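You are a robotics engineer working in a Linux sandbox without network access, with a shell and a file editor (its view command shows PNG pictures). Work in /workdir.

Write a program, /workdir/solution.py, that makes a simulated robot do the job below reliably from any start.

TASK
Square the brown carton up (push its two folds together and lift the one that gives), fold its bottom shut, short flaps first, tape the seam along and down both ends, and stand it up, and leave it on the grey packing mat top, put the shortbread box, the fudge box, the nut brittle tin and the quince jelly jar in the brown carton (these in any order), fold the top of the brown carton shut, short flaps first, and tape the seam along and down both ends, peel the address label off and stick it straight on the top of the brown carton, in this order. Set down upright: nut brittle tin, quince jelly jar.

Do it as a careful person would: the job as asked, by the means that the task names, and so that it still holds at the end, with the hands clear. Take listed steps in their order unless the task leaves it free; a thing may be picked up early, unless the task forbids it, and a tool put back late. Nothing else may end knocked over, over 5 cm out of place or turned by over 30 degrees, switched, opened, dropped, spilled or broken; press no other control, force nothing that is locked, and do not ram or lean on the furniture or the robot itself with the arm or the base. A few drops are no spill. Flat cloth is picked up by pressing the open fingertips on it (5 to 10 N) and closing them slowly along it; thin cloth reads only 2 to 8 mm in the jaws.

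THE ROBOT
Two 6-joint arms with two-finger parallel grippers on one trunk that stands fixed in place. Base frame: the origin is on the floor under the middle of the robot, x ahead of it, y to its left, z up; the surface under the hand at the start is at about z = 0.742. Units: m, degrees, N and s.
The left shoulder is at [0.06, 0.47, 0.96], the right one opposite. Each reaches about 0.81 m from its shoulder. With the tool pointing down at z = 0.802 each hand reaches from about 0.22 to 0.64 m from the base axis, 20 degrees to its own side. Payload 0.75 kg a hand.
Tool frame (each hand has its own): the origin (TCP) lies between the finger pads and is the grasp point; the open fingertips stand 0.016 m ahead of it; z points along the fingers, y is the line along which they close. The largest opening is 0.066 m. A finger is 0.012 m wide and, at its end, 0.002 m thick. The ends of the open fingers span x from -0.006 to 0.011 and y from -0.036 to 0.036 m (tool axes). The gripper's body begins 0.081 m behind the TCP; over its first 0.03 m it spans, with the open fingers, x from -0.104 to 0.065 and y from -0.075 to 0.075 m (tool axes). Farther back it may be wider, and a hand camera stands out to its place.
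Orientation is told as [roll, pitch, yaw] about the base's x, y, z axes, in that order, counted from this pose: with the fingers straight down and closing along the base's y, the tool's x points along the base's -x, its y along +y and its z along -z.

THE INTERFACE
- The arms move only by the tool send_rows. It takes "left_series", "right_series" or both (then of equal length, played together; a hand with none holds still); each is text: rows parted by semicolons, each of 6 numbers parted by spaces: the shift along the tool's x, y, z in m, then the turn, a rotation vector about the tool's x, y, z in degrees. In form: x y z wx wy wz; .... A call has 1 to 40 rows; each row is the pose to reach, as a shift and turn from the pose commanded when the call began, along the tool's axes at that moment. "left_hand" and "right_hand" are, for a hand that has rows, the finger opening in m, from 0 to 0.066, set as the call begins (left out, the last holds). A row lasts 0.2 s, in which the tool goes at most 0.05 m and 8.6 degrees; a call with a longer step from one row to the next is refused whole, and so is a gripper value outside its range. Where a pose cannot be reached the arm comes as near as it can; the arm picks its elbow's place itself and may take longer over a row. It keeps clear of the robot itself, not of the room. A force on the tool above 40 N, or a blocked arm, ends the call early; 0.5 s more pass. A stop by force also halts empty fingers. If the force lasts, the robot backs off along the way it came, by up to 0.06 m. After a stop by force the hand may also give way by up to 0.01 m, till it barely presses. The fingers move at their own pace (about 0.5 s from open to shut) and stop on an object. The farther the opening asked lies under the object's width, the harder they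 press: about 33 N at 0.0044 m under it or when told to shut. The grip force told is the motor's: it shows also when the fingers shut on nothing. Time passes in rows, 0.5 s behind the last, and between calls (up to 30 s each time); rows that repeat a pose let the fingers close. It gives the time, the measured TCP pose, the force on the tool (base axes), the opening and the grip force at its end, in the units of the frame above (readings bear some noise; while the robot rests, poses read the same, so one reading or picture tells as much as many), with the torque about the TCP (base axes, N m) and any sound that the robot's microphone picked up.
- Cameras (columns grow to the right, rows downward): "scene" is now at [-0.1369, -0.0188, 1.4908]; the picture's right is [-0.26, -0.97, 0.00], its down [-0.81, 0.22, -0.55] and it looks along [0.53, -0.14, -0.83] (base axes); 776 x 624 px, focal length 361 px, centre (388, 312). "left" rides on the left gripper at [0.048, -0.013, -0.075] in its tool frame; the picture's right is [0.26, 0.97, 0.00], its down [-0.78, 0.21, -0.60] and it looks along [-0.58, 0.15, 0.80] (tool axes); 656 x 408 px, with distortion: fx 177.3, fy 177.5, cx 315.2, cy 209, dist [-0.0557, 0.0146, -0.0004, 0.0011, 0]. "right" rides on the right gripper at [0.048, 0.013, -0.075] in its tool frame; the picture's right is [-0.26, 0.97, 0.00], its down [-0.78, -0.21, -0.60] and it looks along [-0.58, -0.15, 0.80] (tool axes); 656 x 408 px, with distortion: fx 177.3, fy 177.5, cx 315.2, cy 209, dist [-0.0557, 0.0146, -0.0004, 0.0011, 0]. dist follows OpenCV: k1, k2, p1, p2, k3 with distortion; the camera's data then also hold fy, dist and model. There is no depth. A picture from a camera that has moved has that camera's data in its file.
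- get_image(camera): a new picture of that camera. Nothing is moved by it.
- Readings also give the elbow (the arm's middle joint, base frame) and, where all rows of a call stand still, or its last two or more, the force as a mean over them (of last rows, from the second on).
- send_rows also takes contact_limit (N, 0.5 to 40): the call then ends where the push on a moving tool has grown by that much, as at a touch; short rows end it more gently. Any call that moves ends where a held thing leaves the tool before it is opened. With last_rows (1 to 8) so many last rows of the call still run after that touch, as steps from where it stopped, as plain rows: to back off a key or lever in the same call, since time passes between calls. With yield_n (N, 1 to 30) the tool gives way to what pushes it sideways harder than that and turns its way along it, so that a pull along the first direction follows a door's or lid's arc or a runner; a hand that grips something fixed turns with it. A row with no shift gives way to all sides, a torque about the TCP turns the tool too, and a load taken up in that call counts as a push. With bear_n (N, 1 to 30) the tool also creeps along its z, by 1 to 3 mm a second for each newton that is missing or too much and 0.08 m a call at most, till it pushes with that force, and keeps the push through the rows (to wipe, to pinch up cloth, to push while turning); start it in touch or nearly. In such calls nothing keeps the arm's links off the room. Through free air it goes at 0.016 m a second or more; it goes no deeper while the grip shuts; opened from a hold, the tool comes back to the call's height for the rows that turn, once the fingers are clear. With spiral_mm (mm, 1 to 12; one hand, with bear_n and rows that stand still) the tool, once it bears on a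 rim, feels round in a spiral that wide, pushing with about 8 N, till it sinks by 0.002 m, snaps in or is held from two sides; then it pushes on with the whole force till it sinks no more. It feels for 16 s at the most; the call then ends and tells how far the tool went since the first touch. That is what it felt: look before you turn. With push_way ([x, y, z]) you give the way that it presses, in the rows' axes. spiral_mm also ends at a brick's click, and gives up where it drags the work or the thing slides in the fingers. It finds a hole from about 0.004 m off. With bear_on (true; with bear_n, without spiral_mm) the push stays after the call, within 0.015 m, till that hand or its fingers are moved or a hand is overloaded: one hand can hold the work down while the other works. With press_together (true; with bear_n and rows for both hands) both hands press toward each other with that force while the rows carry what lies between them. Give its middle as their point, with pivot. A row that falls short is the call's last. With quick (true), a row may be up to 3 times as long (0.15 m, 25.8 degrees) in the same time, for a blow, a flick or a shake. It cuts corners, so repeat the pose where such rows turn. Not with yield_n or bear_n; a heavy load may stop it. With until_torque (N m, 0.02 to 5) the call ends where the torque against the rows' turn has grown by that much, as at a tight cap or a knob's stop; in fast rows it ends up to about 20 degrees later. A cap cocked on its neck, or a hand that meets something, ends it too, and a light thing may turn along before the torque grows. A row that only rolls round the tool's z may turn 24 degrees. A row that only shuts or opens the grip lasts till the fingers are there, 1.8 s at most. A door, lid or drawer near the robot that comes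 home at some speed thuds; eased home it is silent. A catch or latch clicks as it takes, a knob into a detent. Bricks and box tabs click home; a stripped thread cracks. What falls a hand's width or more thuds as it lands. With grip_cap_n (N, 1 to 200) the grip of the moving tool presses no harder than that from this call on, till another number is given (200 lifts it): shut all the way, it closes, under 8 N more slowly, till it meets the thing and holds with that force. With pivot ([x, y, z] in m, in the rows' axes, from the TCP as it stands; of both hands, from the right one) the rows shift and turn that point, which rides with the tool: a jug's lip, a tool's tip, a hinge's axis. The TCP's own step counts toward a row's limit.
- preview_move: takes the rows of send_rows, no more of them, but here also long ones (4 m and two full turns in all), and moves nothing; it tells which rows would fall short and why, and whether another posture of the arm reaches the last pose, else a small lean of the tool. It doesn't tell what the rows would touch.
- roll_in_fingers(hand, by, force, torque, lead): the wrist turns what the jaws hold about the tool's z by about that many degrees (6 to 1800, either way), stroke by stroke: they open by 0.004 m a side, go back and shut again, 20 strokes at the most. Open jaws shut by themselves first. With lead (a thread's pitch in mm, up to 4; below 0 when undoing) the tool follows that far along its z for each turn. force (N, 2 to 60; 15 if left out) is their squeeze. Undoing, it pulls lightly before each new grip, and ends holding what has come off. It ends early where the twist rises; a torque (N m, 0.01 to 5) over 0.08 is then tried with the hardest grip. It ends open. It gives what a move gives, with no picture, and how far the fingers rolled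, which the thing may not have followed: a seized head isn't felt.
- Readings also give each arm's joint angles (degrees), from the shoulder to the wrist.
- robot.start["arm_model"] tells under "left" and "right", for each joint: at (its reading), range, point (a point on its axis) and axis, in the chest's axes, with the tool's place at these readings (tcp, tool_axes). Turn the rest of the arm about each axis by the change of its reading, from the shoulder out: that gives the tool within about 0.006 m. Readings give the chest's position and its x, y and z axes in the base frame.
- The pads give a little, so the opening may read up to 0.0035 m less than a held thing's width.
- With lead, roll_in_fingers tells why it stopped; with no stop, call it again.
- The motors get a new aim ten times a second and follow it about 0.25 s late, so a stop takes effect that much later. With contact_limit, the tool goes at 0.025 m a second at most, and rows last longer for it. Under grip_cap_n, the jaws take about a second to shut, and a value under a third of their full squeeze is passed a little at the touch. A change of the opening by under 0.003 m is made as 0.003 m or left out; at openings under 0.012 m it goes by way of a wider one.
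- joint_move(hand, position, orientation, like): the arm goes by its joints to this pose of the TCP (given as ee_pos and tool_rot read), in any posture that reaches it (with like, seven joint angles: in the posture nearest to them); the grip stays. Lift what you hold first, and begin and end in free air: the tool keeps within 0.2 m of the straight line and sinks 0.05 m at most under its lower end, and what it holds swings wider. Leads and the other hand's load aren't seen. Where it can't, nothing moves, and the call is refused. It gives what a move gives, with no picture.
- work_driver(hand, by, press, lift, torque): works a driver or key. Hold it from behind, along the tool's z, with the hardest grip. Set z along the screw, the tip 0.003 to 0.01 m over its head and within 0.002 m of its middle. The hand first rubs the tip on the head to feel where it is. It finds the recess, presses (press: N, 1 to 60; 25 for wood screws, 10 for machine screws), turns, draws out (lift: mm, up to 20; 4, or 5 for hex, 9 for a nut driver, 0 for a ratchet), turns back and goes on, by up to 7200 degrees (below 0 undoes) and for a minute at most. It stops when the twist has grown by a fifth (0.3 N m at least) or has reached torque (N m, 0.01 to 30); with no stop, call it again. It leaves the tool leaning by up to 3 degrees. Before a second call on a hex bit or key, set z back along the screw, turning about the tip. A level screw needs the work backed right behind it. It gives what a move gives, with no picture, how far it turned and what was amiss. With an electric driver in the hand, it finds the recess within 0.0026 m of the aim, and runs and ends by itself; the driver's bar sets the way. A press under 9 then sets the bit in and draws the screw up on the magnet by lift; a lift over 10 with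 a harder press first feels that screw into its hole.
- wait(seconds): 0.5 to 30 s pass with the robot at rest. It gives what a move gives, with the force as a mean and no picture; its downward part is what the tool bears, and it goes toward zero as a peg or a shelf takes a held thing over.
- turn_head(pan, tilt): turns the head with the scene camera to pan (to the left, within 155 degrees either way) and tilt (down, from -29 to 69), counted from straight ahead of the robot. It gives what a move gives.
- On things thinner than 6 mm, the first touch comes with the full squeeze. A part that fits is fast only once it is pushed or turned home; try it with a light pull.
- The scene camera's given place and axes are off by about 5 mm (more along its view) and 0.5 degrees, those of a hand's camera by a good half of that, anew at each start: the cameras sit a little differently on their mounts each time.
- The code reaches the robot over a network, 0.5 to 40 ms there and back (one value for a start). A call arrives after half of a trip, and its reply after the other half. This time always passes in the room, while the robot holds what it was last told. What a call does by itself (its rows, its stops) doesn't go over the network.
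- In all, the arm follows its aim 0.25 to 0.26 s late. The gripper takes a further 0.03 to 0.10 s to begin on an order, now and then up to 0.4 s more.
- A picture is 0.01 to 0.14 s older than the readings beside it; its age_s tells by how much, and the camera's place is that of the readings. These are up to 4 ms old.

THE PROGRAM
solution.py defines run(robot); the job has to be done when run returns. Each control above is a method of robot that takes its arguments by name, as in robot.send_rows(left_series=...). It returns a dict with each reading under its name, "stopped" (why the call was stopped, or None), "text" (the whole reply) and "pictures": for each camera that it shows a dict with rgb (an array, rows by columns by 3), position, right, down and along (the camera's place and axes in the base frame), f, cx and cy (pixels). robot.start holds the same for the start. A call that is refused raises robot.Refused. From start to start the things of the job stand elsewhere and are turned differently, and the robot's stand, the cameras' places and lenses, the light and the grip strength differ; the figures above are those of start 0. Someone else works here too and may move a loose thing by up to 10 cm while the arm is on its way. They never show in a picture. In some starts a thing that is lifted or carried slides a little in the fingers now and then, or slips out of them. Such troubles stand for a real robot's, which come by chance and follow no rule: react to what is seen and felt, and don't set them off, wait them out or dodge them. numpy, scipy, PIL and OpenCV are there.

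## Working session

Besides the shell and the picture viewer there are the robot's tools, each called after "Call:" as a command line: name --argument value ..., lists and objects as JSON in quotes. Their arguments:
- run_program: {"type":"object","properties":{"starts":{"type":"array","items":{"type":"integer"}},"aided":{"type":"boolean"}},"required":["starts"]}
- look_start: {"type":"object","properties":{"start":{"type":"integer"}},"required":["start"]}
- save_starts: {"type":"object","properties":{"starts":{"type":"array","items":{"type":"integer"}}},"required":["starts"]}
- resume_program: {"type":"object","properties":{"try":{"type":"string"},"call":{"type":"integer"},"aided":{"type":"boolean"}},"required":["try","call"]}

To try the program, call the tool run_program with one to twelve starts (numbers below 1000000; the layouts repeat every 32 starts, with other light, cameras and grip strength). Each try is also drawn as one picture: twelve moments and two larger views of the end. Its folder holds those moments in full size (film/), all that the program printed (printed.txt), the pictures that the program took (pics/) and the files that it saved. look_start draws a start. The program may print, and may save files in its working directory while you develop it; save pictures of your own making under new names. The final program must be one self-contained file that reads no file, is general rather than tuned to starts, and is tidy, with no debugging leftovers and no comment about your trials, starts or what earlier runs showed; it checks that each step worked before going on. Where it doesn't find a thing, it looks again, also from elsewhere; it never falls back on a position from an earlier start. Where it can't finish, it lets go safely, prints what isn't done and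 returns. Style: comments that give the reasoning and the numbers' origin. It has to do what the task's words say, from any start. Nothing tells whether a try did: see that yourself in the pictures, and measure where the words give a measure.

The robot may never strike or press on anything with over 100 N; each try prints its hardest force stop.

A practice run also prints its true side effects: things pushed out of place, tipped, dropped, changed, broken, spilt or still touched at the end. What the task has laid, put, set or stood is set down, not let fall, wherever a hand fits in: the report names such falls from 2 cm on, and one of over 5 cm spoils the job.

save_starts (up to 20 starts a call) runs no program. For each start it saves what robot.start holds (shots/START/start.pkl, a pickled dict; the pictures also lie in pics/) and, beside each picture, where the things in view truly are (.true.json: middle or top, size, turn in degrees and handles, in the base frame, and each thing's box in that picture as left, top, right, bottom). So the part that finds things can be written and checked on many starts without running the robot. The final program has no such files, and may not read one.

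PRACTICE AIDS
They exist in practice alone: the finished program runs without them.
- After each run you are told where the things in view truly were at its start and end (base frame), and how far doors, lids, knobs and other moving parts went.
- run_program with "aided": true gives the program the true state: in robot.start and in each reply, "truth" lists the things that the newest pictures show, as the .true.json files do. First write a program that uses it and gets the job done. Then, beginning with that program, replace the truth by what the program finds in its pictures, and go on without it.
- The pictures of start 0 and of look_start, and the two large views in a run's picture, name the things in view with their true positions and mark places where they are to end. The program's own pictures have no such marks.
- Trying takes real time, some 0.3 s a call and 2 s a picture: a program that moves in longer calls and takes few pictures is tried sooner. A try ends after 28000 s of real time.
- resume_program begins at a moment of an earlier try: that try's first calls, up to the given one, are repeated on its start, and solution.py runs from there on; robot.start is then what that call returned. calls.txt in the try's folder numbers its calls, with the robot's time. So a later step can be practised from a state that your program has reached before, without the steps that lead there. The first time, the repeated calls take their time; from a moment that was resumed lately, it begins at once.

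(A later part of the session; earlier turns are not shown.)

```bash
cd /workdir && ls && wc -l dev/*.py
```

```text
__pycache__
dev
lg
mk
pics
runs
shots
solution.py
start0
tmp
  473 dev/base.py
   76 dev/carton.py
   77 dev/dbg.py
   16 dev/e1.py
   15 dev/e10.py
   20 dev/e11.py
   10 dev/e12.py
   10 dev/e13.py
   12 dev/e14.py
   23 dev/e15.py
   11 dev/e2.py
   20 dev/e3.py
   33 dev/e4.py
   24 dev/e5.py
   61 dev/e6.py
   56 dev/e7.py
   37 dev/e8.py
   40 dev/e9.py
   41 dev/fake.py
  275 dev/job1.py
   26 dev/job2.py
   34 dev/kin.py
   83 dev/lib0.py
 1473 total
```

```bash
cd /workdir && cat dev/base.py
```

```text
import math
import re
from itertools import product

import cv2
import numpy as np
from scipy.ndimage import map_coordinates
from scipy.optimize import least_squares
from scipy.spatial.distance import cdist
from scipy.spatial.transform import Rotation


# ---------------------------------------------------------------- geometry

def vec(*v):
    return np.array(v, float)


EX, EY, EZ = np.eye(3)
DOWN = np.diag([-1.0, 1.0, -1.0])  # the tool's axes at roll = pitch = yaw = 0


def unit(v):
    return np.asarray(v, float) / np.linalg.norm(v)


def cos(deg):
    return math.cos(math.radians(deg))


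def sin(deg):
    return math.sin(math.radians(deg))


def wrap(deg, period=360.0):
    return (deg + period / 2) % period - period / 2


def rx(deg):
    c, s = cos(deg), sin(deg)
    return np.array([[1, 0, 0], [0, c, -s], [0, s, c]])


def ry(deg):
    c, s = cos(deg), sin(deg)
    return np.array([[c, 0, s], [0, 1, 0], [-s, 0, c]])


def rz(deg):
    c, s = cos(deg), sin(deg)
    return np.array([[c, -s, 0], [s, c, 0], [0, 0, 1]])


def turn(rotvec):
    return Rotation.from_rotvec(rotvec, degrees=True).as_matrix()


def turn_between(Ra, Rb):
    """Rotation vector (degrees, in Ra's axes) that takes Ra to Rb."""
    return Rotation.from_matrix(Ra.T @ Rb).as_rotvec(degrees=True)


def from_rpy(rpy):
    return rz(rpy[2]) @ ry(rpy[1]) @ rx(rpy[0]) @ DOWN


def to_rpy(R):
    return Rotation.from_matrix(R @ DOWN).as_euler("xyz", degrees=True)


def heading(v):
    return math.degrees(math.atan2(v[1], v[0]))


def aim(azimuth, tilt, roll=0.0):
    """Tool axes with the fingers leaning `tilt` out of the vertical toward `azimuth`.

    At roll 0 the jaws close level and the tall camera bracket (tool -x) is on the upper side.
    """
    return rz(azimuth) @ ry(-tilt) @ DOWN @ rz(roll)


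def flat(azimuth):
    return vec(cos(azimuth), sin(azimuth), 0)


def tool(pointing, closing, bracket):
    """Tool axes from the fingers' direction, the jaws' line and the side for the tall bracket."""
    z = unit(pointing)
    x = unit(np.cross(closing, z))
    x = -x if x @ bracket > 0 else x
    return np.column_stack([x, np.cross(z, x), z])


def fingertip(y=0.0):
    """The end of a finger that stands `y` beside the tool's middle, in tool axes."""
    return vec(0.002, y, 0.016)


def edgewise(azimuth, tilt, side):
    """As aim(), with one finger under the other and the bracket to the left (side 1) or right."""
    return aim(azimuth, tilt, -90 * side)


def lower_tip(R, opening):
    return fingertip(-np.sign(R[2, 1]) * (opening / 2 + 0.002))


def put(point, R, part):
    """TCP pose that puts `part` (a point in tool axes) at `point`."""
    return np.asarray(point, float) - R @ part, R


# ---------------------------------------------------------------- arm model
# Link lengths and joint ranges are those of robot.start["arm_model"].

HANDS = ("left", "right")
SHOULDER = {"left": vec(0.06, 0.47, 0.96), "right": vec(0.06, -0.47, 0.96)}
SENSE = {"left": vec(-1, 1, 1, -1, 1, -1), "right": np.ones(6)}
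UPPER_ARM, FOREARM, WRIST_TO_TCP = math.hypot(0.3, 0.06), 0.3, 0.2
ELBOW_KINK = math.degrees(math.atan2(0.06, 0.3))
JOINT_LOW, JOINT_HIGH = vec(-165, -100, 5, -165, -100, -165), vec(165, 70, 170, 165, 122, 165)


def links(hand, q):
    """Elbow, wrist and TCP positions and the tool's axes at the joint angles q."""
    q = q * SENSE[hand]
    elbow = SHOULDER[hand] + (rz(q[0]) @ ry(q[1] + ELBOW_KINK))[:, 2] * UPPER_ARM
    R = rz(q[0]) @ ry(q[1] + q[2])
    wrist = elbow + R[:, 2] * FOREARM
    R = R @ rz(q[3]) @ ry(q[4]) @ rz(q[5])
    return elbow, wrist, wrist + R[:, 2] * WRIST_TO_TCP, R


def solve_joints(hand, p, R, near=None):
    """Joint angles for a TCP pose, in the posture nearest to `near`; None out of reach."""
    d = p - R[:, 2] * WRIST_TO_TCP - SHOULDER[hand]
    c = (d @ d - UPPER_ARM ** 2 - FOREARM ** 2) / (2 * UPPER_ARM * FOREARM)
    if abs(c) > 1:
        return None
    bend = math.acos(c)
    lean = math.atan2(math.hypot(d[0], d[1]), d[2])
    lean -= math.atan2(FOREARM * math.sin(bend), UPPER_ARM + FOREARM * c)
    arm = [heading(d), math.degrees(lean) - ELBOW_KINK, math.degrees(bend) + ELBOW_KINK]
    W = (rz(arm[0]) @ ry(arm[1] + arm[2])).T @ R
    pitch = math.degrees(math.acos(min(1.0, max(-1.0, W[2, 2]))))
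    both = [vec(*arm, heading(s * W[:, 2]), s * pitch, heading([-s * W[2, 0], s * W[2, 1]])) * SENSE[hand]
            for s in (1, -1)]
    if near is None:
        return both[0]
    return min((near + wrap(q - near) for q in both), key=lambda q: np.abs(q - near).sum())


def joint_margin(q):
    return -180.0 if q is None else min((q - JOINT_LOW).min(), (JOINT_HIGH - q).min())


def joint_lag(hand, q, way):
    """How far (degrees) each joint rests from its command after it has moved `way` (-1 to 1).

    A soft joint sags with the weight that it bears and trails by its friction, which grows
    with that weight too. The factors are a least-squares fit to free moves of these arms.
    """
    elbow, wrist, _, R = links(hand, q)
    a = q * SENSE[hand]
    lift_axis = rz(a[0])[:, 1]
    pitch_axis = (rz(a[0]) @ ry(a[1] + a[2]) @ rz(a[3]))[:, 1]
    gripper = wrist + R[:, 2] * 0.1
    shoulder = np.cross(EZ, gripper + 0.6 * wrist + 1.2 * elbow - 2.8 * SHOULDER[hand]) @ lift_axis
    moment = np.cross(EZ, gripper - wrist)
    roll, pitch = moment @ unit(wrist - elbow) * SENSE[hand][3], moment @ pitch_axis
    sag = vec(0, 0.16 + 0.9 * shoulder, 0.53, 5.5 * roll, 2.9 * pitch - 0.07, 0.05)
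    friction = vec(0.1, 0.22 + 0.62 * abs(shoulder), 0.5, 0.12 + 2.2 * abs(roll), 0.24, 0.16)
    return sag - friction * way


# ---------------------------------------------------------------- choosing routes

TABLE, MAT = 0.740, 0.741
PLATE_EDGE, PLATE_TOP = 0.18, 0.83  # the robot's own base plate
# Outline of the gripper in tool axes: its rail, the hand camera, the tall bracket, the fingers' roots.
GRIPPER = np.array(
    [(x, y, z) for z in (-0.081, -0.111) for x in (-0.018, 0.018) for y in np.linspace(-0.075, 0.075, 7)]
    + [(x, y, z) for y in (-0.025, 0.025) for x, z in
       ((0.065, -0.075), (0.065, -0.1), (0.04, -0.075), (-0.045, -0.115), (-0.075, -0.112), (-0.104, -0.102), (-0.112, -0.13))])


def outline(p, R):
    return p + GRIPPER @ R.T


def outside(*beyond):
    """Distance from a solid, given how far a point lies beyond each of its sides."""
    beyond = np.array(beyond)
    return np.linalg.norm(np.maximum(beyond, 0), axis=0) + np.minimum(beyond.max(axis=0), 0)


# An obstacle is a function that gives the distance of points from it.
def table(points):
    return np.minimum(points[:, 2] - TABLE, outside(points[:, 0] - PLATE_EDGE, points[:, 2] - PLATE_TOP))


def post(x, y, radius, top):
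    return lambda points: outside(np.hypot(*(points[:, :2] - (x, y)).T) - radius, points[:, 2] - top)


def other_hand(*poses):
    cloud = np.vstack([outline(*pose) for pose in poses])
    return lambda points: cdist(points, cloud).min(axis=1) - 0.025


def clearance(poses, obstacles):
    """Room (m) around the gripper and around the wrist's motors, a ball of 0.06."""
    points = np.vstack([outline(*pose) for pose in poses])
    wrists = np.array([p - R[:, 2] * WRIST_TO_TCP for p, R in poses])
    return min(min(solid(points).min(), solid(wrists).min() - 0.06) for solid in (table, *obstacles))


def rate_route(hand, poses, obstacles=(), start=None, least=-180.0):
    """How much room a route leaves (degrees in the joints, mm around the gripper), and its first posture."""
    best = (least, None)
    if any(solve_joints(hand, *pose) is None for pose in poses):
        return best
    poses = poses[:1] + [pose for a, b in zip(poses, poses[1:]) for pose in between(a, b, steps_between(a, b, 0.05, 12))]
    room = 1000 * clearance(poses, obstacles)
    q = solve_joints(hand, *poses[0])
    for first in [start] if start is not None else (q, wrap(q * vec(1, 1, 1, 1, -1, 1) + vec(0, 0, 0, 180, 0, 180))):
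        margin, last = room, first
        for pose in poses:
            q = solve_joints(hand, *pose, last)
            # Near its straight posture the wrist would have to whirl round: no more than 35 degrees a step.
            margin = min(margin, joint_margin(q), 0 if q is None else 35 - np.abs(q - last).max())
            if margin <= best[0]:
                break
            last = q
        else:
            best = (margin, first)
    return best


def choose(hand, route, options, obstacles=(), enough=10, start=None):
    """The first option whose route leaves enough room, else the roomiest; and its first posture."""
    best = (-180.0, None, None)
    for option in options:
        margin, q = rate_route(hand, route(*option), obstacles, start, best[0])
        if margin > best[0]:
            best = (margin, option, q)
        if margin >= enough:
            break
    note("choose", hand, route.__name__, best)
    if best[0] < -3:
        raise Stuck("the %s hand has no way to %s" % (hand, route.__name__.replace("_", " ")))
    return best[1:]


# ---------------------------------------------------------------- moving

class Stuck(Exception):
    """A step that did not work and cannot be tried again."""


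class Arm:
    """What is wanted of one arm (goal) and what the robot was last told (command)."""

    def __init__(self, hand):
        self.hand = hand
        self.goal = self.command = self.q = None
        self.way = np.zeros(6)   # the way in which each joint last moved
        self.trim = np.zeros(3)  # what the lag model misses at this place

    def row(self, p, R):
        """Take the next goal; return the command that brings the soft arm there."""
        q = solve_joints(self.hand, p + self.trim, R, self.q)
        if joint_margin(q) < min(0.0, joint_margin(self.q)) - 0.5:
            raise Stuck("the %s hand cannot reach %s %s" % (self.hand, np.round(p, 3), q if q is None else q.round()))
        self.goal = (p, R)
        self.way = np.clip(self.way + (q - self.q) / 0.15, -1, 1)
        self.q = q
        return links(self.hand, q - joint_lag(self.hand, q, self.way))[2:]


class Body:
    """Both arms and the head. Poses are (position, axes); None keeps what is there."""

    def __init__(self, robot):
        self.robot = robot
        self.now = robot.start
        self.arm = {hand: Arm(hand) for hand in HANDS}
        self.holding = False  # whether a thing that leaves the fingers matters just now
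        self.take_over(HANDS)

    def take_over(self, hands):
        """After a stop the robot holds the measured pose: go on from there."""
        for hand in hands:
            arm = self.arm[hand]
            arm.q, arm.way, arm.trim = self.joints(hand), np.zeros(6), np.zeros(3)
            arm.command = arm.row(*self.pose(hand))

    def pose(self, hand):
        return vec(*self.now[hand + "_ee_pos"]), from_rpy(self.now[hand + "_tool_rot"])

    def goal(self, hand):
        return self.arm[hand].goal

    def joints(self, hand):
        return np.delete(self.now[hand + "_joint angles"], 2)

    def where(self, hand, part):
        p, R = self.pose(hand)
        return p + R @ part

    def lag(self, hand):
        """Measured minus wanted position: what the hand touches pushes it this way."""
        return self.pose(hand)[0] - self.goal(hand)[0]

    def opening(self, hand):
        return self.now[hand + "_opening"]

    def send(self, goals, jaws, options, stumbles=3):
        """Play equally long lists of goals; False if a force or a lost hold stopped the robot."""
        rows, source = {hand: [] for hand in goals}, []
        last = {hand: self.arm[hand].command for hand in goals}
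        for index, poses in enumerate(zip(*goals.values())):
            new = {hand: self.arm[hand].row(*pose) for hand, pose in zip(goals, poses)}
            parts = max(steps_between(last[hand], new[hand], 0.048, 8.3) for hand in goals)
            for hand in goals:
                rows[hand] += between(last[hand], new[hand], parts)
            source += [index] * parts
            last = new
        for first in range(0, len(source), 40):
            call = {hand + "_hand": float(width) for hand, width in jaws.items()}
            for hand in goals:
                p0, R0 = self.arm[hand].command
                chunk = rows[hand][first:first + 40]
                call[hand + "_series"] = ";".join(
                    " ".join("%.6f" % v for v in (*(R0.T @ (p - p0)), *turn_between(R0, R))) for p, R in chunk)
                self.arm[hand].command = chunk[-1]
            self.now = self.robot.send_rows(**call, **options)
            # A row that falls a little short, or a thing that only brushed both fingers, is no reason to give up.
            stumble = re.search(r"out of reach.*?row (\d+)", self.now["text"])
            if not self.holding and "left the tool" in (self.now["stopped"] or ""):
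                stumble = re.search(r"row (\d+)", self.now["stopped"])
            if stumble or self.now["stopped"]:
                self.take_over(goals)
                if not stumble:
                    return False
                if not stumbles:
                    raise Stuck("a move keeps falling short")
                reached = source[min(first + int(stumble[1]), len(source) - 1)]
                return self.send({hand: goals[hand][reached:] for hand in goals}, jaws, options, stumbles - 1)
        return True

    def move_both(self, waypoints, jaws=None, step=0.035, swing=6.5, **options):
        """Straight lines through waypoints ({hand: pose}), the hands in step with each other."""
        jaws = jaws or {}
        at = {hand: self.goal(hand) for hand in HANDS if hand in jaws or any(hand in w for w in waypoints)}
        goals = {hand: [] for hand in at}
        for waypoint in waypoints:
            to = {}
            for hand, (p0, R0) in at.items():
                p, R = waypoint.get(hand, (None, None))
                to[hand] = (p0 if p is None else np.asarray(p, float), R0 if R is None else R)
            parts = max(steps_between(at[hand], to[hand], step, swing) for hand in at)
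            for hand in at:
                goals[hand] += between(at[hand], to[hand], parts)
            at = to
        return self.send(goals, jaws, options)

    def move(self, hand, *poses, jaws=None, **options):
        return self.move_both([{hand: pose} for pose in poses], None if jaws is None else {hand: jaws}, **options)

    def shift(self, hand, by, **options):
        return self.move(hand, (self.goal(hand)[0] + by, None), **options)

    def grip(self, hand, width, **options):
        return self.move(hand, (None, None), (None, None), jaws=width, **options)

    def settle(self, *hands, within=0.0015):
        """In free air: trim away the last millimetres between reading and goal."""
        for _ in range(3):
            off = [hand for hand in hands if np.linalg.norm(self.lag(hand)) > within]
            if not off:
                return
            for hand in off:
                self.arm[hand].trim = np.clip(self.arm[hand].trim - 0.8 * self.lag(hand), -0.015, 0.015)
            self.move_both([{hand: (None, None) for hand in off}])

    def follow(self, waypoints, most=0.035, **options):
        """Go through waypoints against a springy load, leaning on by what the hands lag after each."""
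        for waypoint in waypoints:
            if not self.move_both([waypoint], **options):
                return False
            for hand in waypoint:
                trim = self.arm[hand].trim - 0.8 * self.lag(hand)
                self.arm[hand].trim = trim * min(1.0, most / np.linalg.norm(trim))
            show(self, 'follow')
        return True

    def relax(self, *hands):
        """The next move no longer leans on anything."""
        for hand in hands:
            self.arm[hand].trim = np.zeros(3)

    def jump(self, hand, p, R, like=None):
        """Go by the joints. This also makes the robot's command exactly known again."""
        arm = self.arm[hand]
        q = solve_joints(hand, p, R, arm.q if like is None else like)
        if joint_margin(q) < -8:
            raise Stuck("the %s hand cannot reach %s %s" % (hand, np.round(p, 3), q if q is None else q.round()))
        # A long way may be refused whole: then go by way of the joints' halfway angles, wrist raised.
        halfway = (arm.q + q) / 2
        halfway[1:3] = np.minimum(halfway[1:3], (0, 100))
        if not (self.by_joints(hand, q) or self.by_joints(hand, halfway) and self.by_joints(hand, q)):
            raise Stuck("the %s arm finds no way to %s" % (hand, np.round(p, 3)))

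    def by_joints(self, hand, q):
        p, R = links(hand, q)[2:]
        try:
            self.now = self.robot.joint_move(hand=hand, position=p.tolist(), orientation=to_rpy(R).tolist(),
                                             like=np.insert(q, 2, 0.0).tolist())
        except self.robot.Refused:
            note("refused", hand, self.arm[hand].q.round(), q.round())
            return False
        arm = self.arm[hand]
        arm.goal = arm.command = (p, R)
        arm.q, arm.way, arm.trim = q, np.zeros(6), np.zeros(3)
        if self.now["stopped"]:
            self.take_over([hand])
        return not self.now["stopped"]

    def force(self, hand):
        return vec(*self.now[hand + "_wrist_force"])

    def press(self, hand, way, most, give=0.009):
        """Creep along `way` until the hand stays `give` behind or bears 18 N; False if nothing is met.

        Friction alone leaves a hand up to 5 mm behind and shows as up to 12 N, so less proves nothing.
        """
        for _ in range(math.ceil(most / 0.004)):
            if not self.shift(hand, 0.004 * way):
                return True
            if -self.lag(hand) @ way > give or -self.force(hand) @ way > 18:
                return True
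        return False

    def glide(self, hand, by, step=0.005):
        """Move level in short steps, trimming the height after each: good to about a millimetre."""
        parts = math.ceil(np.linalg.norm(by) / step)
        for part in range(parts):
            if not self.shift(hand, by / parts):
                return False
            note('glide', np.round(self.lag(hand) * 1000, 1))
            if part:
                self.arm[hand].trim = self.arm[hand].trim - 0.6 * self.lag(hand)[2] * EZ
        return True

    def wait(self, seconds):
        self.now = self.robot.wait(seconds=seconds)

    def picture(self, camera):
        return self.robot.get_image(camera=camera)["pictures"][camera]


def steps_between(a, b, step, swing):
    return max(1, math.ceil(max(np.linalg.norm(b[0] - a[0]) / step,
                                np.linalg.norm(turn_between(a[1], b[1])) / swing)))


def between(a, b, parts):
    w = turn_between(a[1], b[1])
    return [(a[0] + (b[0] - a[0]) * t, a[1] @ turn(w * t)) for t in np.arange(1, parts + 1) / parts]
```

```bash
cd /workdir && cat dev/carton.py dev/dbg.py dev/job1.py
```

```text
# ---------------------------------------------------------------- the carton

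LONG, SHORT, FLAP, BOARD, SLOT = 0.22, 0.15, 0.075, 0.004, 0.002
HINGE = (0.051, 0.047)  # long and short flaps hinge this far from the walls' middle


class Carton:
    """Where the carton is and how it is folded.

    Its x runs along a long wall and its z toward the end that is being worked on. Walls 0 to 3
    go round z, the long ones first and third; `skew` is the angle inside corner 0. Flap angles
    (0 straight, 90 shut) are listed for the +z end, then for the other end.
    """

    def __init__(self, centre, R, skew=90.0, flaps=np.zeros(8)):
        self.centre, self.R, self.skew, self.flaps = vec(*centre), R, skew, vec(*flaps)

    def but(self, **changes):
        return Carton(**{**vars(self), **changes})

    @property
    def yaw(self):
        return heading(self.R[:, 0])

    def corner(self, i):
        along, across = ((-1, -1), (1, -1), (1, 1), (-1, 1))[i % 4]
        return self.centre + self.R @ (along * LONG * EX + across * SHORT * flat(self.skew)) / 2

    def wall(self, i):
        """Middle of the wall's inner face, its direction and its outward normal."""
        a, b = self.corner(i), self.corner(i + 1)
        return (a + b) / 2, unit(b - a), np.cross(unit(b - a), self.R[:, 2])

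    def flap(self, i, angle=None):
        """Middle of the hinge, the way from there to the free edge, and the outer face's normal."""
        middle, _, out = self.wall(i)
        end = self.R[:, 2] * (1 if i < 4 else -1)
        angle = self.flaps[i] if angle is None else angle
        return (middle + end * HINGE[i % 2] + out * BOARD / 2,
                end * cos(angle) - out * sin(angle), out * cos(angle) + end * sin(angle))

    def boards(self):
        """Middle, axes and half sizes of the four walls and the eight flaps."""
        boards = []
        for i in range(4):
            middle, along, out = self.wall(i)
            boards.append((middle + out * BOARD / 2, np.column_stack([along, self.R[:, 2], out]),
                           vec((LONG, SHORT)[i % 2] / 2, HINGE[i % 2], BOARD / 2)))
        for i in range(8):
            hinge, way, normal = self.flap(i)
            boards.append((hinge + way * FLAP / 2, np.column_stack([self.wall(i)[1], way, normal]),
                           vec((LONG, SHORT)[i % 2] / 2 - SLOT, FLAP / 2, BOARD / 2)))
        return boards

    def lowest(self):
        return min(middle[2] - np.abs(axes[2]) @ half for middle, axes, half in self.boards())

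    def folded(self, angle, *which):
        return self.but(flaps=[angle if i in which else now for i, now in enumerate(self.flaps)])

    def __call__(self, points):
        """The carton as an obstacle."""
        return np.min([outside(*(np.abs((points - middle) @ axes) - half).T)
                       for middle, axes, half in self.boards()], axis=0)


def lying(x, y, yaw, skew):
    """The carton on a long wall, x along `yaw` and its z to the right of that."""
    return Carton((x, y, MAT + BOARD + SHORT * sin(skew) / 2), rz(yaw) @ rx(90), skew)


def on_end(x, y, yaw, skew=90.0, legs=FLAP):
    """The carton with its z up, standing on its lower flaps' edges or (legs=0) on a shut end."""
    return Carton((x, y, MAT + max(legs, BOARD / 2) + HINGE[0]), rz(yaw), skew, [0] * 4 + [0 if legs else 90] * 4)


import time, pickle, os
np.set_printoptions(precision=4, suppress=True, linewidth=200)
_log = open('log.txt', 'w', buffering=1)
def log(*a): print(*[(np.round(x, 4) if isinstance(x, (np.ndarray, float)) else x) for x in a], file=_log)
def note(*a):
    if a[0] == 'choose': log(a[1][0], a[2], 'room %.0f' % a[3][0], a[3][1], None if a[3][2] is None else a[3][2].round().astype(int))
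    elif a[0] == 'glide': print(a[1][2], end=' ', file=_log)
    else: log(*a)
TRUTH = {}; FAKE = bool(os.environ.get('FAKE'))
class Spy:
    def __init__(s, r): s.r = r; s.start = r.start; s.Refused = r.Refused; s.n = 0; s.note(r.start)
    def note(s, rep):
        t = rep.get('truth') or []
        if isinstance(t, dict): t = t['things']
        for x in t: TRUTH[x['name']] = dict(x, n=s.n)
        TRUTH['n'] = s.n
    def __getattr__(s, name):
        def f(**k):
            rep = getattr(s.r, name)(**k); s.n += 1; s.note(rep)
            if rep.get('stopped'): log('STOP', s.n, rep['stopped'][:110])
            for l in rep['text'].split('\n'):
                if l and l != 'taken' and 'joints allow' not in l and 'stops so far' not in l and not l.startswith('stopped in') and not l.startswith(('time_s', 'left_', 'right_', 'chest', 'head pan')): log('TEXT', s.n, l[:160])
            return rep
        return f
def snap(b, name, cam='scene'):
    p = b.picture(cam); cv2.imwrite(name + '.png', p['rgb'][:, :, ::-1]); pickle.dump((p, dict(TRUTH), {k: v for k, v in b.now.items() if k != 'pictures'}), open(name + '.pkl', 'wb')); return p
SIDES = ('front', 'right', 'back', 'left'); LAST = [None]
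def true_box(T=None):
    """carton frame: x A->B, y front->back, z toward the BOTTOM end"""
    T = T or TRUTH; n = T['n']; pts = []; skew = LAST[0].skew if LAST[0] else 2.0; flaps = LAST[0].flaps.copy() if LAST[0] else np.zeros(8)
    fresh = {k: x for k, x in T.items() if k != 'n' and x['n'] == n}
    for i, s in enumerate(SIDES):
        x = fresh.get('brown carton %s wall' % s)
        if x: skew = 180 - x['now'] if s == 'back' else x['now']
    m = Carton((0, 0, 0), np.eye(3), skew)
    for i, s in enumerate(SIDES):
        x = fresh.get('brown carton %s wall' % s if i else 'brown carton')
        if x: pts.append((m.wall(i)[0] + 0.002 * m.wall(i)[2], x['centre']))
        for j, e in ((i, 'bottom'), (i + 4, 'top')):
            x = fresh.get('brown carton %s %s flap' % (s, e))
            if x:
                flaps[j] = x['now']; h, d, _ = m.flap(j, x['now']); pts += [(h, x['pivot']), (h + d * 0.0375, x['centre']), (h + m.wall(i)[1] * (0.1 if j > 3 else -0.1), vec(*x['pivot']) + 0.1 * vec(*x['axis']))]
    if len(pts) < 3: return LAST[0]
    a, c = (np.array(v, float) for v in zip(*pts)); R = Rotation.align_vectors(c - c.mean(0), a - a.mean(0))[0].as_matrix()
    LAST[0] = Carton(c.mean(0) - R @ a.mean(0), R, skew, flaps); return LAST[0]
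def flipped(c):
    return Carton(c.centre, c.R @ rx(180), 180 - c.skew, c.flaps[[6, 5, 4, 7, 2, 1, 0, 3]])
def half_turned(c):
    return Carton(c.centre, c.R @ rz(180), c.skew, c.flaps[[2, 3, 0, 1, 6, 7, 4, 5]])
def like(c, prior):
    return max((c, flipped(c), half_turned(c), half_turned(flipped(c))), key=lambda k: np.trace(k.R.T @ prior.R))
def true_carton(b, prior):
    if FAKE: return prior
    b.picture('scene'); return like(true_box(), prior)
SHOW = []
def show(b, tag=''):
    o = []; n = TRUTH['n']; c = None if FAKE else true_box()
    if c: o.append('c%s yaw%.0f zt%.0f sk%.0f f%s' % (c.centre.round(3), c.yaw, math.degrees(math.acos(np.clip(c.R[2, 2], -1, 1))), c.skew, ','.join('%.0f' % v for v in c.flaps + 0.01)))
    for k in SHOW:
        x = TRUTH.get(k)
        if x and x['n'] == n: o.append('%s%s y%.0f t%s' % (k[-3:], x.get('centre', x.get('top')), x['yaw'], x.get('tilt')))
    L = b.now
    log('#%d' % n, tag, ' '.join(o), '| ' + ' '.join('%s e%s F%s w%.0f' % (h[0], np.round(b.lag(h) * 1000).astype(int), np.round(L[h + '_wrist_force']).astype(int), 1000 * b.opening(h)) for h in HANDS))
def start_no():
    return int(os.environ.get('FAKE') or os.getcwd().split('start')[-1].split('_')[0])
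def setup(robot, head=True):
    robot = Spy(robot); b = Body(robot)
    if head:
        FAKE or true_box(); robot.turn_head(pan=-5, tilt=50)
        for h in HANDS: b.jump(h, *b.pose(h))
    else: b.picture('scene')
    return b

def true_posts(m):
    return [post(*TRUTH[k]['centre'][:2], r, z) for k, r, z in (('nut brittle tin', 0.027, 0.802), ('quince jelly jar', 0.026, 0.80), ('fudge box', 0.04, 0.777), ('shortbread box', 0.05, 0.78)) if k in TRUTH] + [post(m[0] + 0.05, m[1] - 0.29, 0.055, 0.80)]


# ---------------------------------------------------------------- putting the carton up

PARK = {"left": (vec(0.30, 0.33, 1.08), aim(-30, 10)), "right": (vec(0.30, -0.42, 1.08), aim(10, 10))}


def raised(pose, by):
    return pose[0] + by * EZ, pose[1]


def backed(pose, by):
    return pose[0] - by * pose[1][:, 2], pose[1]


def park(b, *hands):
    for hand in hands:
        b.jump(hand, *PARK[hand], like=solve_joints(hand, *PARK[hand]))


def feel_mat(b, hand, point, R, tip):
    """The height at which this fingertip reads when it is on the mat beside `point`."""
    b.move(hand, put((*point[:2], MAT + 0.02), R, tip))
    b.move(hand, put((*point[:2], MAT + 0.004), R, tip), step=0.006)
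    if not b.press(hand, -EZ, 0.03):
        raise Stuck("the %s hand does not find the mat" % hand)
    return b.where(hand, tip)[2]


def drag_flat(b, carton, target, obstacles):
    """Slide the flat carton to `target` under two fingertips: they hold better on it than it does on the mat."""
    plan = {}
    for hand, along in (("left", -0.13), ("right", 0.12)):
        def drag_the_carton(tilt, near):
            spots = [pose.centre + pose.R @ vec(along, 0.004, near) for pose in (carton, target)]
            R = aim(heading(spots[0] - SHOULDER[hand]), tilt)
            start, end = (put(spot, R, fingertip()) for spot in spots)
            return [raised(start, 0.12), raised(start, 0.015), raised(start, -0.012), raised(end, -0.012), raised(end, 0.1)]
        option, q = choose(hand, drag_the_carton, product((15, 30, 42), (0.03, 0.08, -0.03)), obstacles)
        plan[hand] = drag_the_carton(*option)
        b.jump(hand, *plan[hand][0], like=q)
    b.move_both([{hand: plan[hand][1] for hand in HANDS}], {hand: 0.0 for hand in HANDS})
    for hand in HANDS:
        if not b.press(hand, -EZ, 0.04, 0.006):
            raise Stuck("the %s hand does not find the flat carton" % hand)
    show(b, 'pressed')
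    b.move_both([{hand: (b.goal(hand)[0] + plan[hand][3][0] - plan[hand][2][0], None) for hand in HANDS}], step=0.008)
    show(b, 'dragged')
    b.move_both([{hand: plan[hand][4] for hand in HANDS}])
    return target


def open_flat(b, carton, obstacles):
    along, near = carton.R[:, 0], carton.R[:, 2]
    ahead = heading(-near)
    ledge = carton.corner(0) + PIN_AT * along + (HINGE[0] + FLAP) * near

    def pin_the_ledge(turned, tilt):
        R = edgewise(ahead + turned, tilt, -1)
        return [put(ledge + 0.02 * near + 0.1 * EZ, R, lower_tip(R, 0))] + [
            put(ledge + d * near - 0.015 * EZ, R, lower_tip(R, 0)) for d in (0.02, -0.012)]

    pin, q = choose("left", pin_the_ledge, product((0, -10, -20), (41, 38, 35)), obstacles, 6)
    above, (_, RL), _ = pin_the_ledge(*pin)
    left_tip = lower_tip(RL, 0)

    def on_the_wall(angle, turned, floor=MAT, out=0.0):
        azimuth, tilt = ahead + turned + min(angle, 60) / 3, 45 + 0.6 * min(angle, 50)
        slope = max(angle, math.degrees(math.atan2(cos(tilt), sin(tilt) * sin(azimuth - ahead))))
        point = carton.corner(1) + 0.03 * near + along * (SHORT * cos(angle) - 0.025 * cos(slope) + BOARD * sin(angle) + out)
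        point[2] = floor + max(0.003, SHORT * sin(angle) - 0.025 * sin(slope))
        R = edgewise(azimuth, tilt, 1)
        return put(point, R, lower_tip(R, 0.06))

    def lift_the_fold(turned):
        start = on_the_wall(0, turned, out=0.04)
        return [raised(start, 0.12), start] + [on_the_wall(angle, turned) for angle in range(0, 111, 10)]

    (turned,), q_right = choose("right", lift_the_fold, product((50, 40, 60)), obstacles, 4)
    b.jump("right", *lift_the_fold(turned)[0], like=q_right)
    b.jump("left", *above, like=q)
    b.move_both([{}], {"left": 0.0, "right": 0.06})
    p, RR = on_the_wall(0, turned, out=0.04)
    floor = feel_mat(b, "right", p + RR @ lower_tip(RR, 0.06), RR, lower_tip(RR, 0.06))
    b.move("right", on_the_wall(0, turned, floor + 0.003, 0.04))
    mat = feel_mat(b, "left", ledge + 0.02 * near, RL, left_tip)
    height = 0.0075
    for attempt in range(4):
        b.move("left", put((*(ledge + 0.03 * near)[:2], mat + height), RL, left_tip), step=0.01)
        b.glide("left", -0.042 * near)
        log('mat', mat, floor, 'hover', b.where('left', left_tip)[2] - mat); show(b, 'nudged')
        b.move("left", put((*(ledge - 0.015 * near)[:2], mat - 0.01), RL, left_tip), step=0.005)
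        level = b.where('left', left_tip)[2] - mat
        log('ledge', level); show(b, 'pin')
        if FAKE or 0.0015 < level < 0.006: break
        height += 0.002 if level < 0.0015 else -0.002
        b.shift("left", 0.035 * EZ)
        b.shift("left", 0.04 * near)
        carton = look(b, carton); along, near = carton.R[:, 0], carton.R[:, 2]
        ledge = carton.corner(0) + PIN_AT * along + (HINGE[0] + FLAP) * near
    carton = look(b, carton)
    along, near = carton.R[:, 0], carton.R[:, 2]
    b.move("right", on_the_wall(0, turned, floor + 0.001, 0.04))
    b.move("right", on_the_wall(0, turned, floor + 0.001, 0.008), step=0.005); show(b, 'under')
    b.move("right", *[on_the_wall(angle, turned, floor) for angle in (10, 20, 30)], step=0.006); show(b, 'th30')
    if not FAKE and true_box().skew < 10: raise Stuck('no open')
    b.move("right", *[on_the_wall(angle, turned, floor) for angle in range(40, 111, 10)], step=0.012); show(b, 'th110')
    b.wait(5)
    b.move("right", *[on_the_wall(angle, turned, floor) for angle in range(100, 39, -10)], step=0.02)
    b.move_both([{"right": backed(b.goal("right"), 0.05), "left": raised(backed(b.goal("left"), 0.05), 0.01)}])
    b.move_both([{hand: raised(b.goal(hand), 0.12) for hand in HANDS}]); show(b, 'free')
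    park(b, "left")
    return carton.but(skew=42.0, centre=carton.corner(0) + carton.R @ (LONG * EX + SHORT * flat(42)) / 2)


def turning(start, end, gap=0.008):
    """Poses of the carton from one rest to another, just clear of the mat in between."""
    poses = []
    for p, R in between((start.centre, start.R), (end.centre, end.R), 9):
        carton = end.but(centre=p, R=R)
        poses.append(carton.but(centre=p + (MAT + gap - carton.lowest()) * EZ))
    return poses


def flap_grip(carton, i, swing, side, offset, bend=0.0):
    """Jaws on flap i, bent outward by `bend`; the fingers cross its edge `swing` off square."""
    hinge, way, normal = carton.flap(i, carton.flaps[i] - bend)
    edge = carton.wall(i)[1]
    return hinge + way * (FLAP - 0.02) + edge * offset, tool(edge * sin(swing) - way * cos(swing), normal, edge * side)


def carry_by_flap(b, carton, flaps, target, obstacles, offset=0.0, hand="right"):
    def carry_the_carton(i, swing, side):
        # The carton's weight bends the flap by 5 degrees.
        start, end = (flap_grip(pose, i, swing, side, offset) for pose in (carton, target))
        return ([raised(backed(start, 0.06), 0.04), backed(start, 0.06), start]
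                + [flap_grip(pose, i, swing, side, offset, 5) for pose in turning(carton, target)]
                + [end, backed(end, 0.07)])

    options = [(i, swing, side) for swing, side, i in product((0, 15, -15, 25, -25, 35, -35), (1, -1), flaps)
               if carton(outline(*flap_grip(carton, i, swing, side, offset))).min() > 0.008]
    option, q = choose(hand, carry_the_carton, options, obstacles, 10)
    route = carry_the_carton(*option)
    b.jump(hand, *route[0], like=q)
    b.move(hand, *route[1:3], jaws=0.05); show(b, 'astride')
    b.grip(hand, 0.0); show(b, 'grip')
    b.move(hand, *route[3:-2], step=0.02, swing=4); show(b, 'over')
    b.move(hand, route[-2], step=0.005); show(b, 'down')
    b.grip(hand, 0.04); show(b, 'let go')
    b.move(hand, route[-1]); show(b, 'away')
    return target


def push_folds(b, carton, hold):
    """Push the two sharp corners of the standing carton together, to the creases' stop at 135 degrees."""
    def at_corner(hand, skew, tilt, out=0.0):
        share = np.clip((skew - carton.skew) / (135 - carton.skew), 0, 1)
        shape = carton.but(skew=skew)
        i = 0 if hand == "left" else 2
        inward = shape.yaw + skew / 2 + 90 * i
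        point = shape.corner(i) + flat(inward) * ((0.026 * cos(skew / 2) - BOARD) / sin(skew / 2) - out) + 0.02 * EZ
        return put(point, aim(inward - 12 * share, tilt), fingertip())

    skews = np.linspace(carton.skew, 138, 10)
    tilts = {}
    for hand in HANDS:
        def push_a_fold(tilt):
            start = at_corner(hand, carton.skew, tilt, 0.06)
            return [raised(start, 0.15), start] + [at_corner(hand, skew, tilt) for skew in skews]
        (tilts[hand],), q = choose(hand, push_a_fold, product((60, 50, 70, 40)))
        b.jump(hand, *push_a_fold(tilts[hand])[0], like=q)

    def both(skew, out=0.0):
        return {hand: at_corner(hand, skew, tilts[hand], out) for hand in HANDS}

    b.move_both([both(carton.skew, 0.06)], {hand: 0.05 for hand in HANDS}); show(b, 'beside')
    b.move_both([both(skew) for skew in skews[:5]], step=0.008); show(b, 'mid')
    b.move_both([both(skew) for skew in skews[5:]], step=0.008); show(b, 'over')
    b.wait(hold); show(b, 'held')
    b.move_both([both(skew) for skew in skews[::-1]], step=0.012); show(b, 'eased')
    b.move_both([{hand: raised(b.goal(hand), 0.15) for hand in HANDS}]); show(b, 'free')
    return carton.but(skew=90.0)


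def side_of(carton, flaps, hand):
    """Which of these flaps faces this hand's side."""
    return max(flaps, key=lambda i: carton.wall(i)[2] @ (EY if hand == "left" else -EY))


def on_flap(carton, i, angle, R, tip, out=0.0):
    """A fingertip on flap i at this angle; it slides toward the hinge so as not to go deep."""
    hinge, way, normal = carton.flap(i, angle)
    return put(hinge + way * np.interp(angle, (0, 90, 135), (0.055, 0.055, 0.04)) + normal * (0.005 + out), R, tip)


def fold_short_flaps(b, carton, hold, over=140):
    angles = np.linspace(0, over, 11)
    plan, obstacles = {}, [carton.folded(135, 1, 3)]
    for hand in HANDS:
        i = side_of(carton, (1, 3), hand)

        def fold_a_short_flap(last, roll):
            def at(angle, out=0.0):
                R = aim(heading(-carton.wall(i)[2]), np.interp(angle, (0, 40, 120), (55, 55, last)), roll)
                return on_flap(carton, i, angle, R, fingertip(), out)
            return [raised(at(0, 0.04), 0.04), at(0, 0.03)] + [at(angle) for angle in angles] + [backed(at(over), 0.09)]
        option, q = choose(hand, fold_a_short_flap, ((30, 180),), obstacles, 8)
        plan[hand] = fold_a_short_flap(*option)
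        obstacles = obstacles + [other_hand(*plan[hand][-2:])]
        b.jump(hand, *plan[hand][0], like=q)
    route = [dict(zip(HANDS, poses)) for poses in zip(plan["left"], plan["right"])]
    b.move_both(route[1:2], {hand: 0.055 for hand in HANDS}); show(b, 'beside')
    b.follow(route[2:-1] + route[-2:-1] * 2, step=0.008)
    snap(b, 'over')
    b.wait(hold); show(b, 'held')
    b.relax(*HANDS)
    b.move_both(route[-1:], step=0.02); show(b, 'free')
    return carton.folded(90, 1, 3)


def fold_long_flaps(b, carton, at=0.04):
    """Both hands fold a long flap each; then the left one holds both, a finger either side of the seam."""
    seam = carton.R[:, 0] * -np.sign(carton.R[0, 0])  # toward the robot
    shut = carton.folded(90, 0, 1, 2, 3)
    top = carton.centre + (HINGE[0] + BOARD / 2) * EZ
    angles = np.linspace(0, 90, 8)

    def folding(hand, R, tip):
        i = side_of(carton, (0, 2), hand)
        poses = [on_flap(carton, i, 0, R, tip, 0.03)] + [on_flap(carton, i, angle, R, tip) for angle in angles]
        poses = [(p + at * seam, R) for p, R in poses]
        return [raised(poses[0], 0.05)] + poses

    def hold_both_flaps(tilt, roll):
        R = aim(heading(seam) + 135, tilt, roll)
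        leading = fingertip(0.035 * -np.sign(R[1, 1]))
        return folding("left", R, leading) + [put(top + (at - 0.025) * seam + 0.003 * EZ, R, fingertip())]

    def fold_a_long_flap(turned, tilt, roll):
        route = folding("right", aim(heading(seam) - 90 + turned, tilt, roll), fingertip())
        return route + [(route[-1][0] + 0.025 * flat(heading(seam) + 90), route[-1][1])]

    option, q = choose("left", hold_both_flaps, product((50, 42, 35), (180, 0)), [shut], 8)
    left = hold_both_flaps(*option)
    b.jump("left", *left[0], like=q)
    option, q = choose("right", fold_a_long_flap, product((0, -20, 20, -40), (55, 45, 65), (180, 0)), [shut, other_hand(*left[-2:])], 8)
    right = fold_a_long_flap(*option)
    b.jump("right", *right[0], like=q)
    route = [dict(zip(HANDS, poses)) for poses in zip(left, right)]
    b.move_both(route[1:3], {"left": 0.066, "right": 0.0}, step=0.015); show(b, 'beside')
    b.follow(route[3:-1] + route[-2:-1], step=0.008)
    snap(b, 'G')
    return shut


def crease(b, hand, carton, i, hold=3):
    """Squeeze a half-folded short flap against the inside of its wall, so that it springs back to level."""
    hinge, along, out = carton.flap(i)[0], *carton.wall(i)[1:]

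    def crease_a_flap(lean, side):
        R = tool(along * side * sin(lean) - EZ * cos(lean), out, along * side)
        point = hinge - 0.008 * out + along * side * (0.015 + 0.001 * lean)
        return [put(point + height * EZ, R, fingertip()) for height in (0.1, 0.045, 0.02, 0, -0.015, -0.03, -0.03)]

    option, q = choose(hand, crease_a_flap, product((10, 20, 28), (1, -1)), [carton.folded(150, 1, 3)], 8)
    route = crease_a_flap(*option)
    b.jump(hand, *route[0], like=q)
    b.move(hand, route[1], jaws=0.06); show(b, 'above')
    b.follow([{hand: pose} for pose in route[2:]], 0.02, step=0.008)
    for w in (0.04, 0.03, 0.02, 0.012, 0.0):
        b.grip(hand, w); show(b, 'w'); log(b.now[hand + '_finger_force'])
    b.wait(hold)
    b.relax(hand)
    b.grip(hand, 0.05); show(b, 'open')
    b.move(hand, route[0]); show(b, 'free')
```

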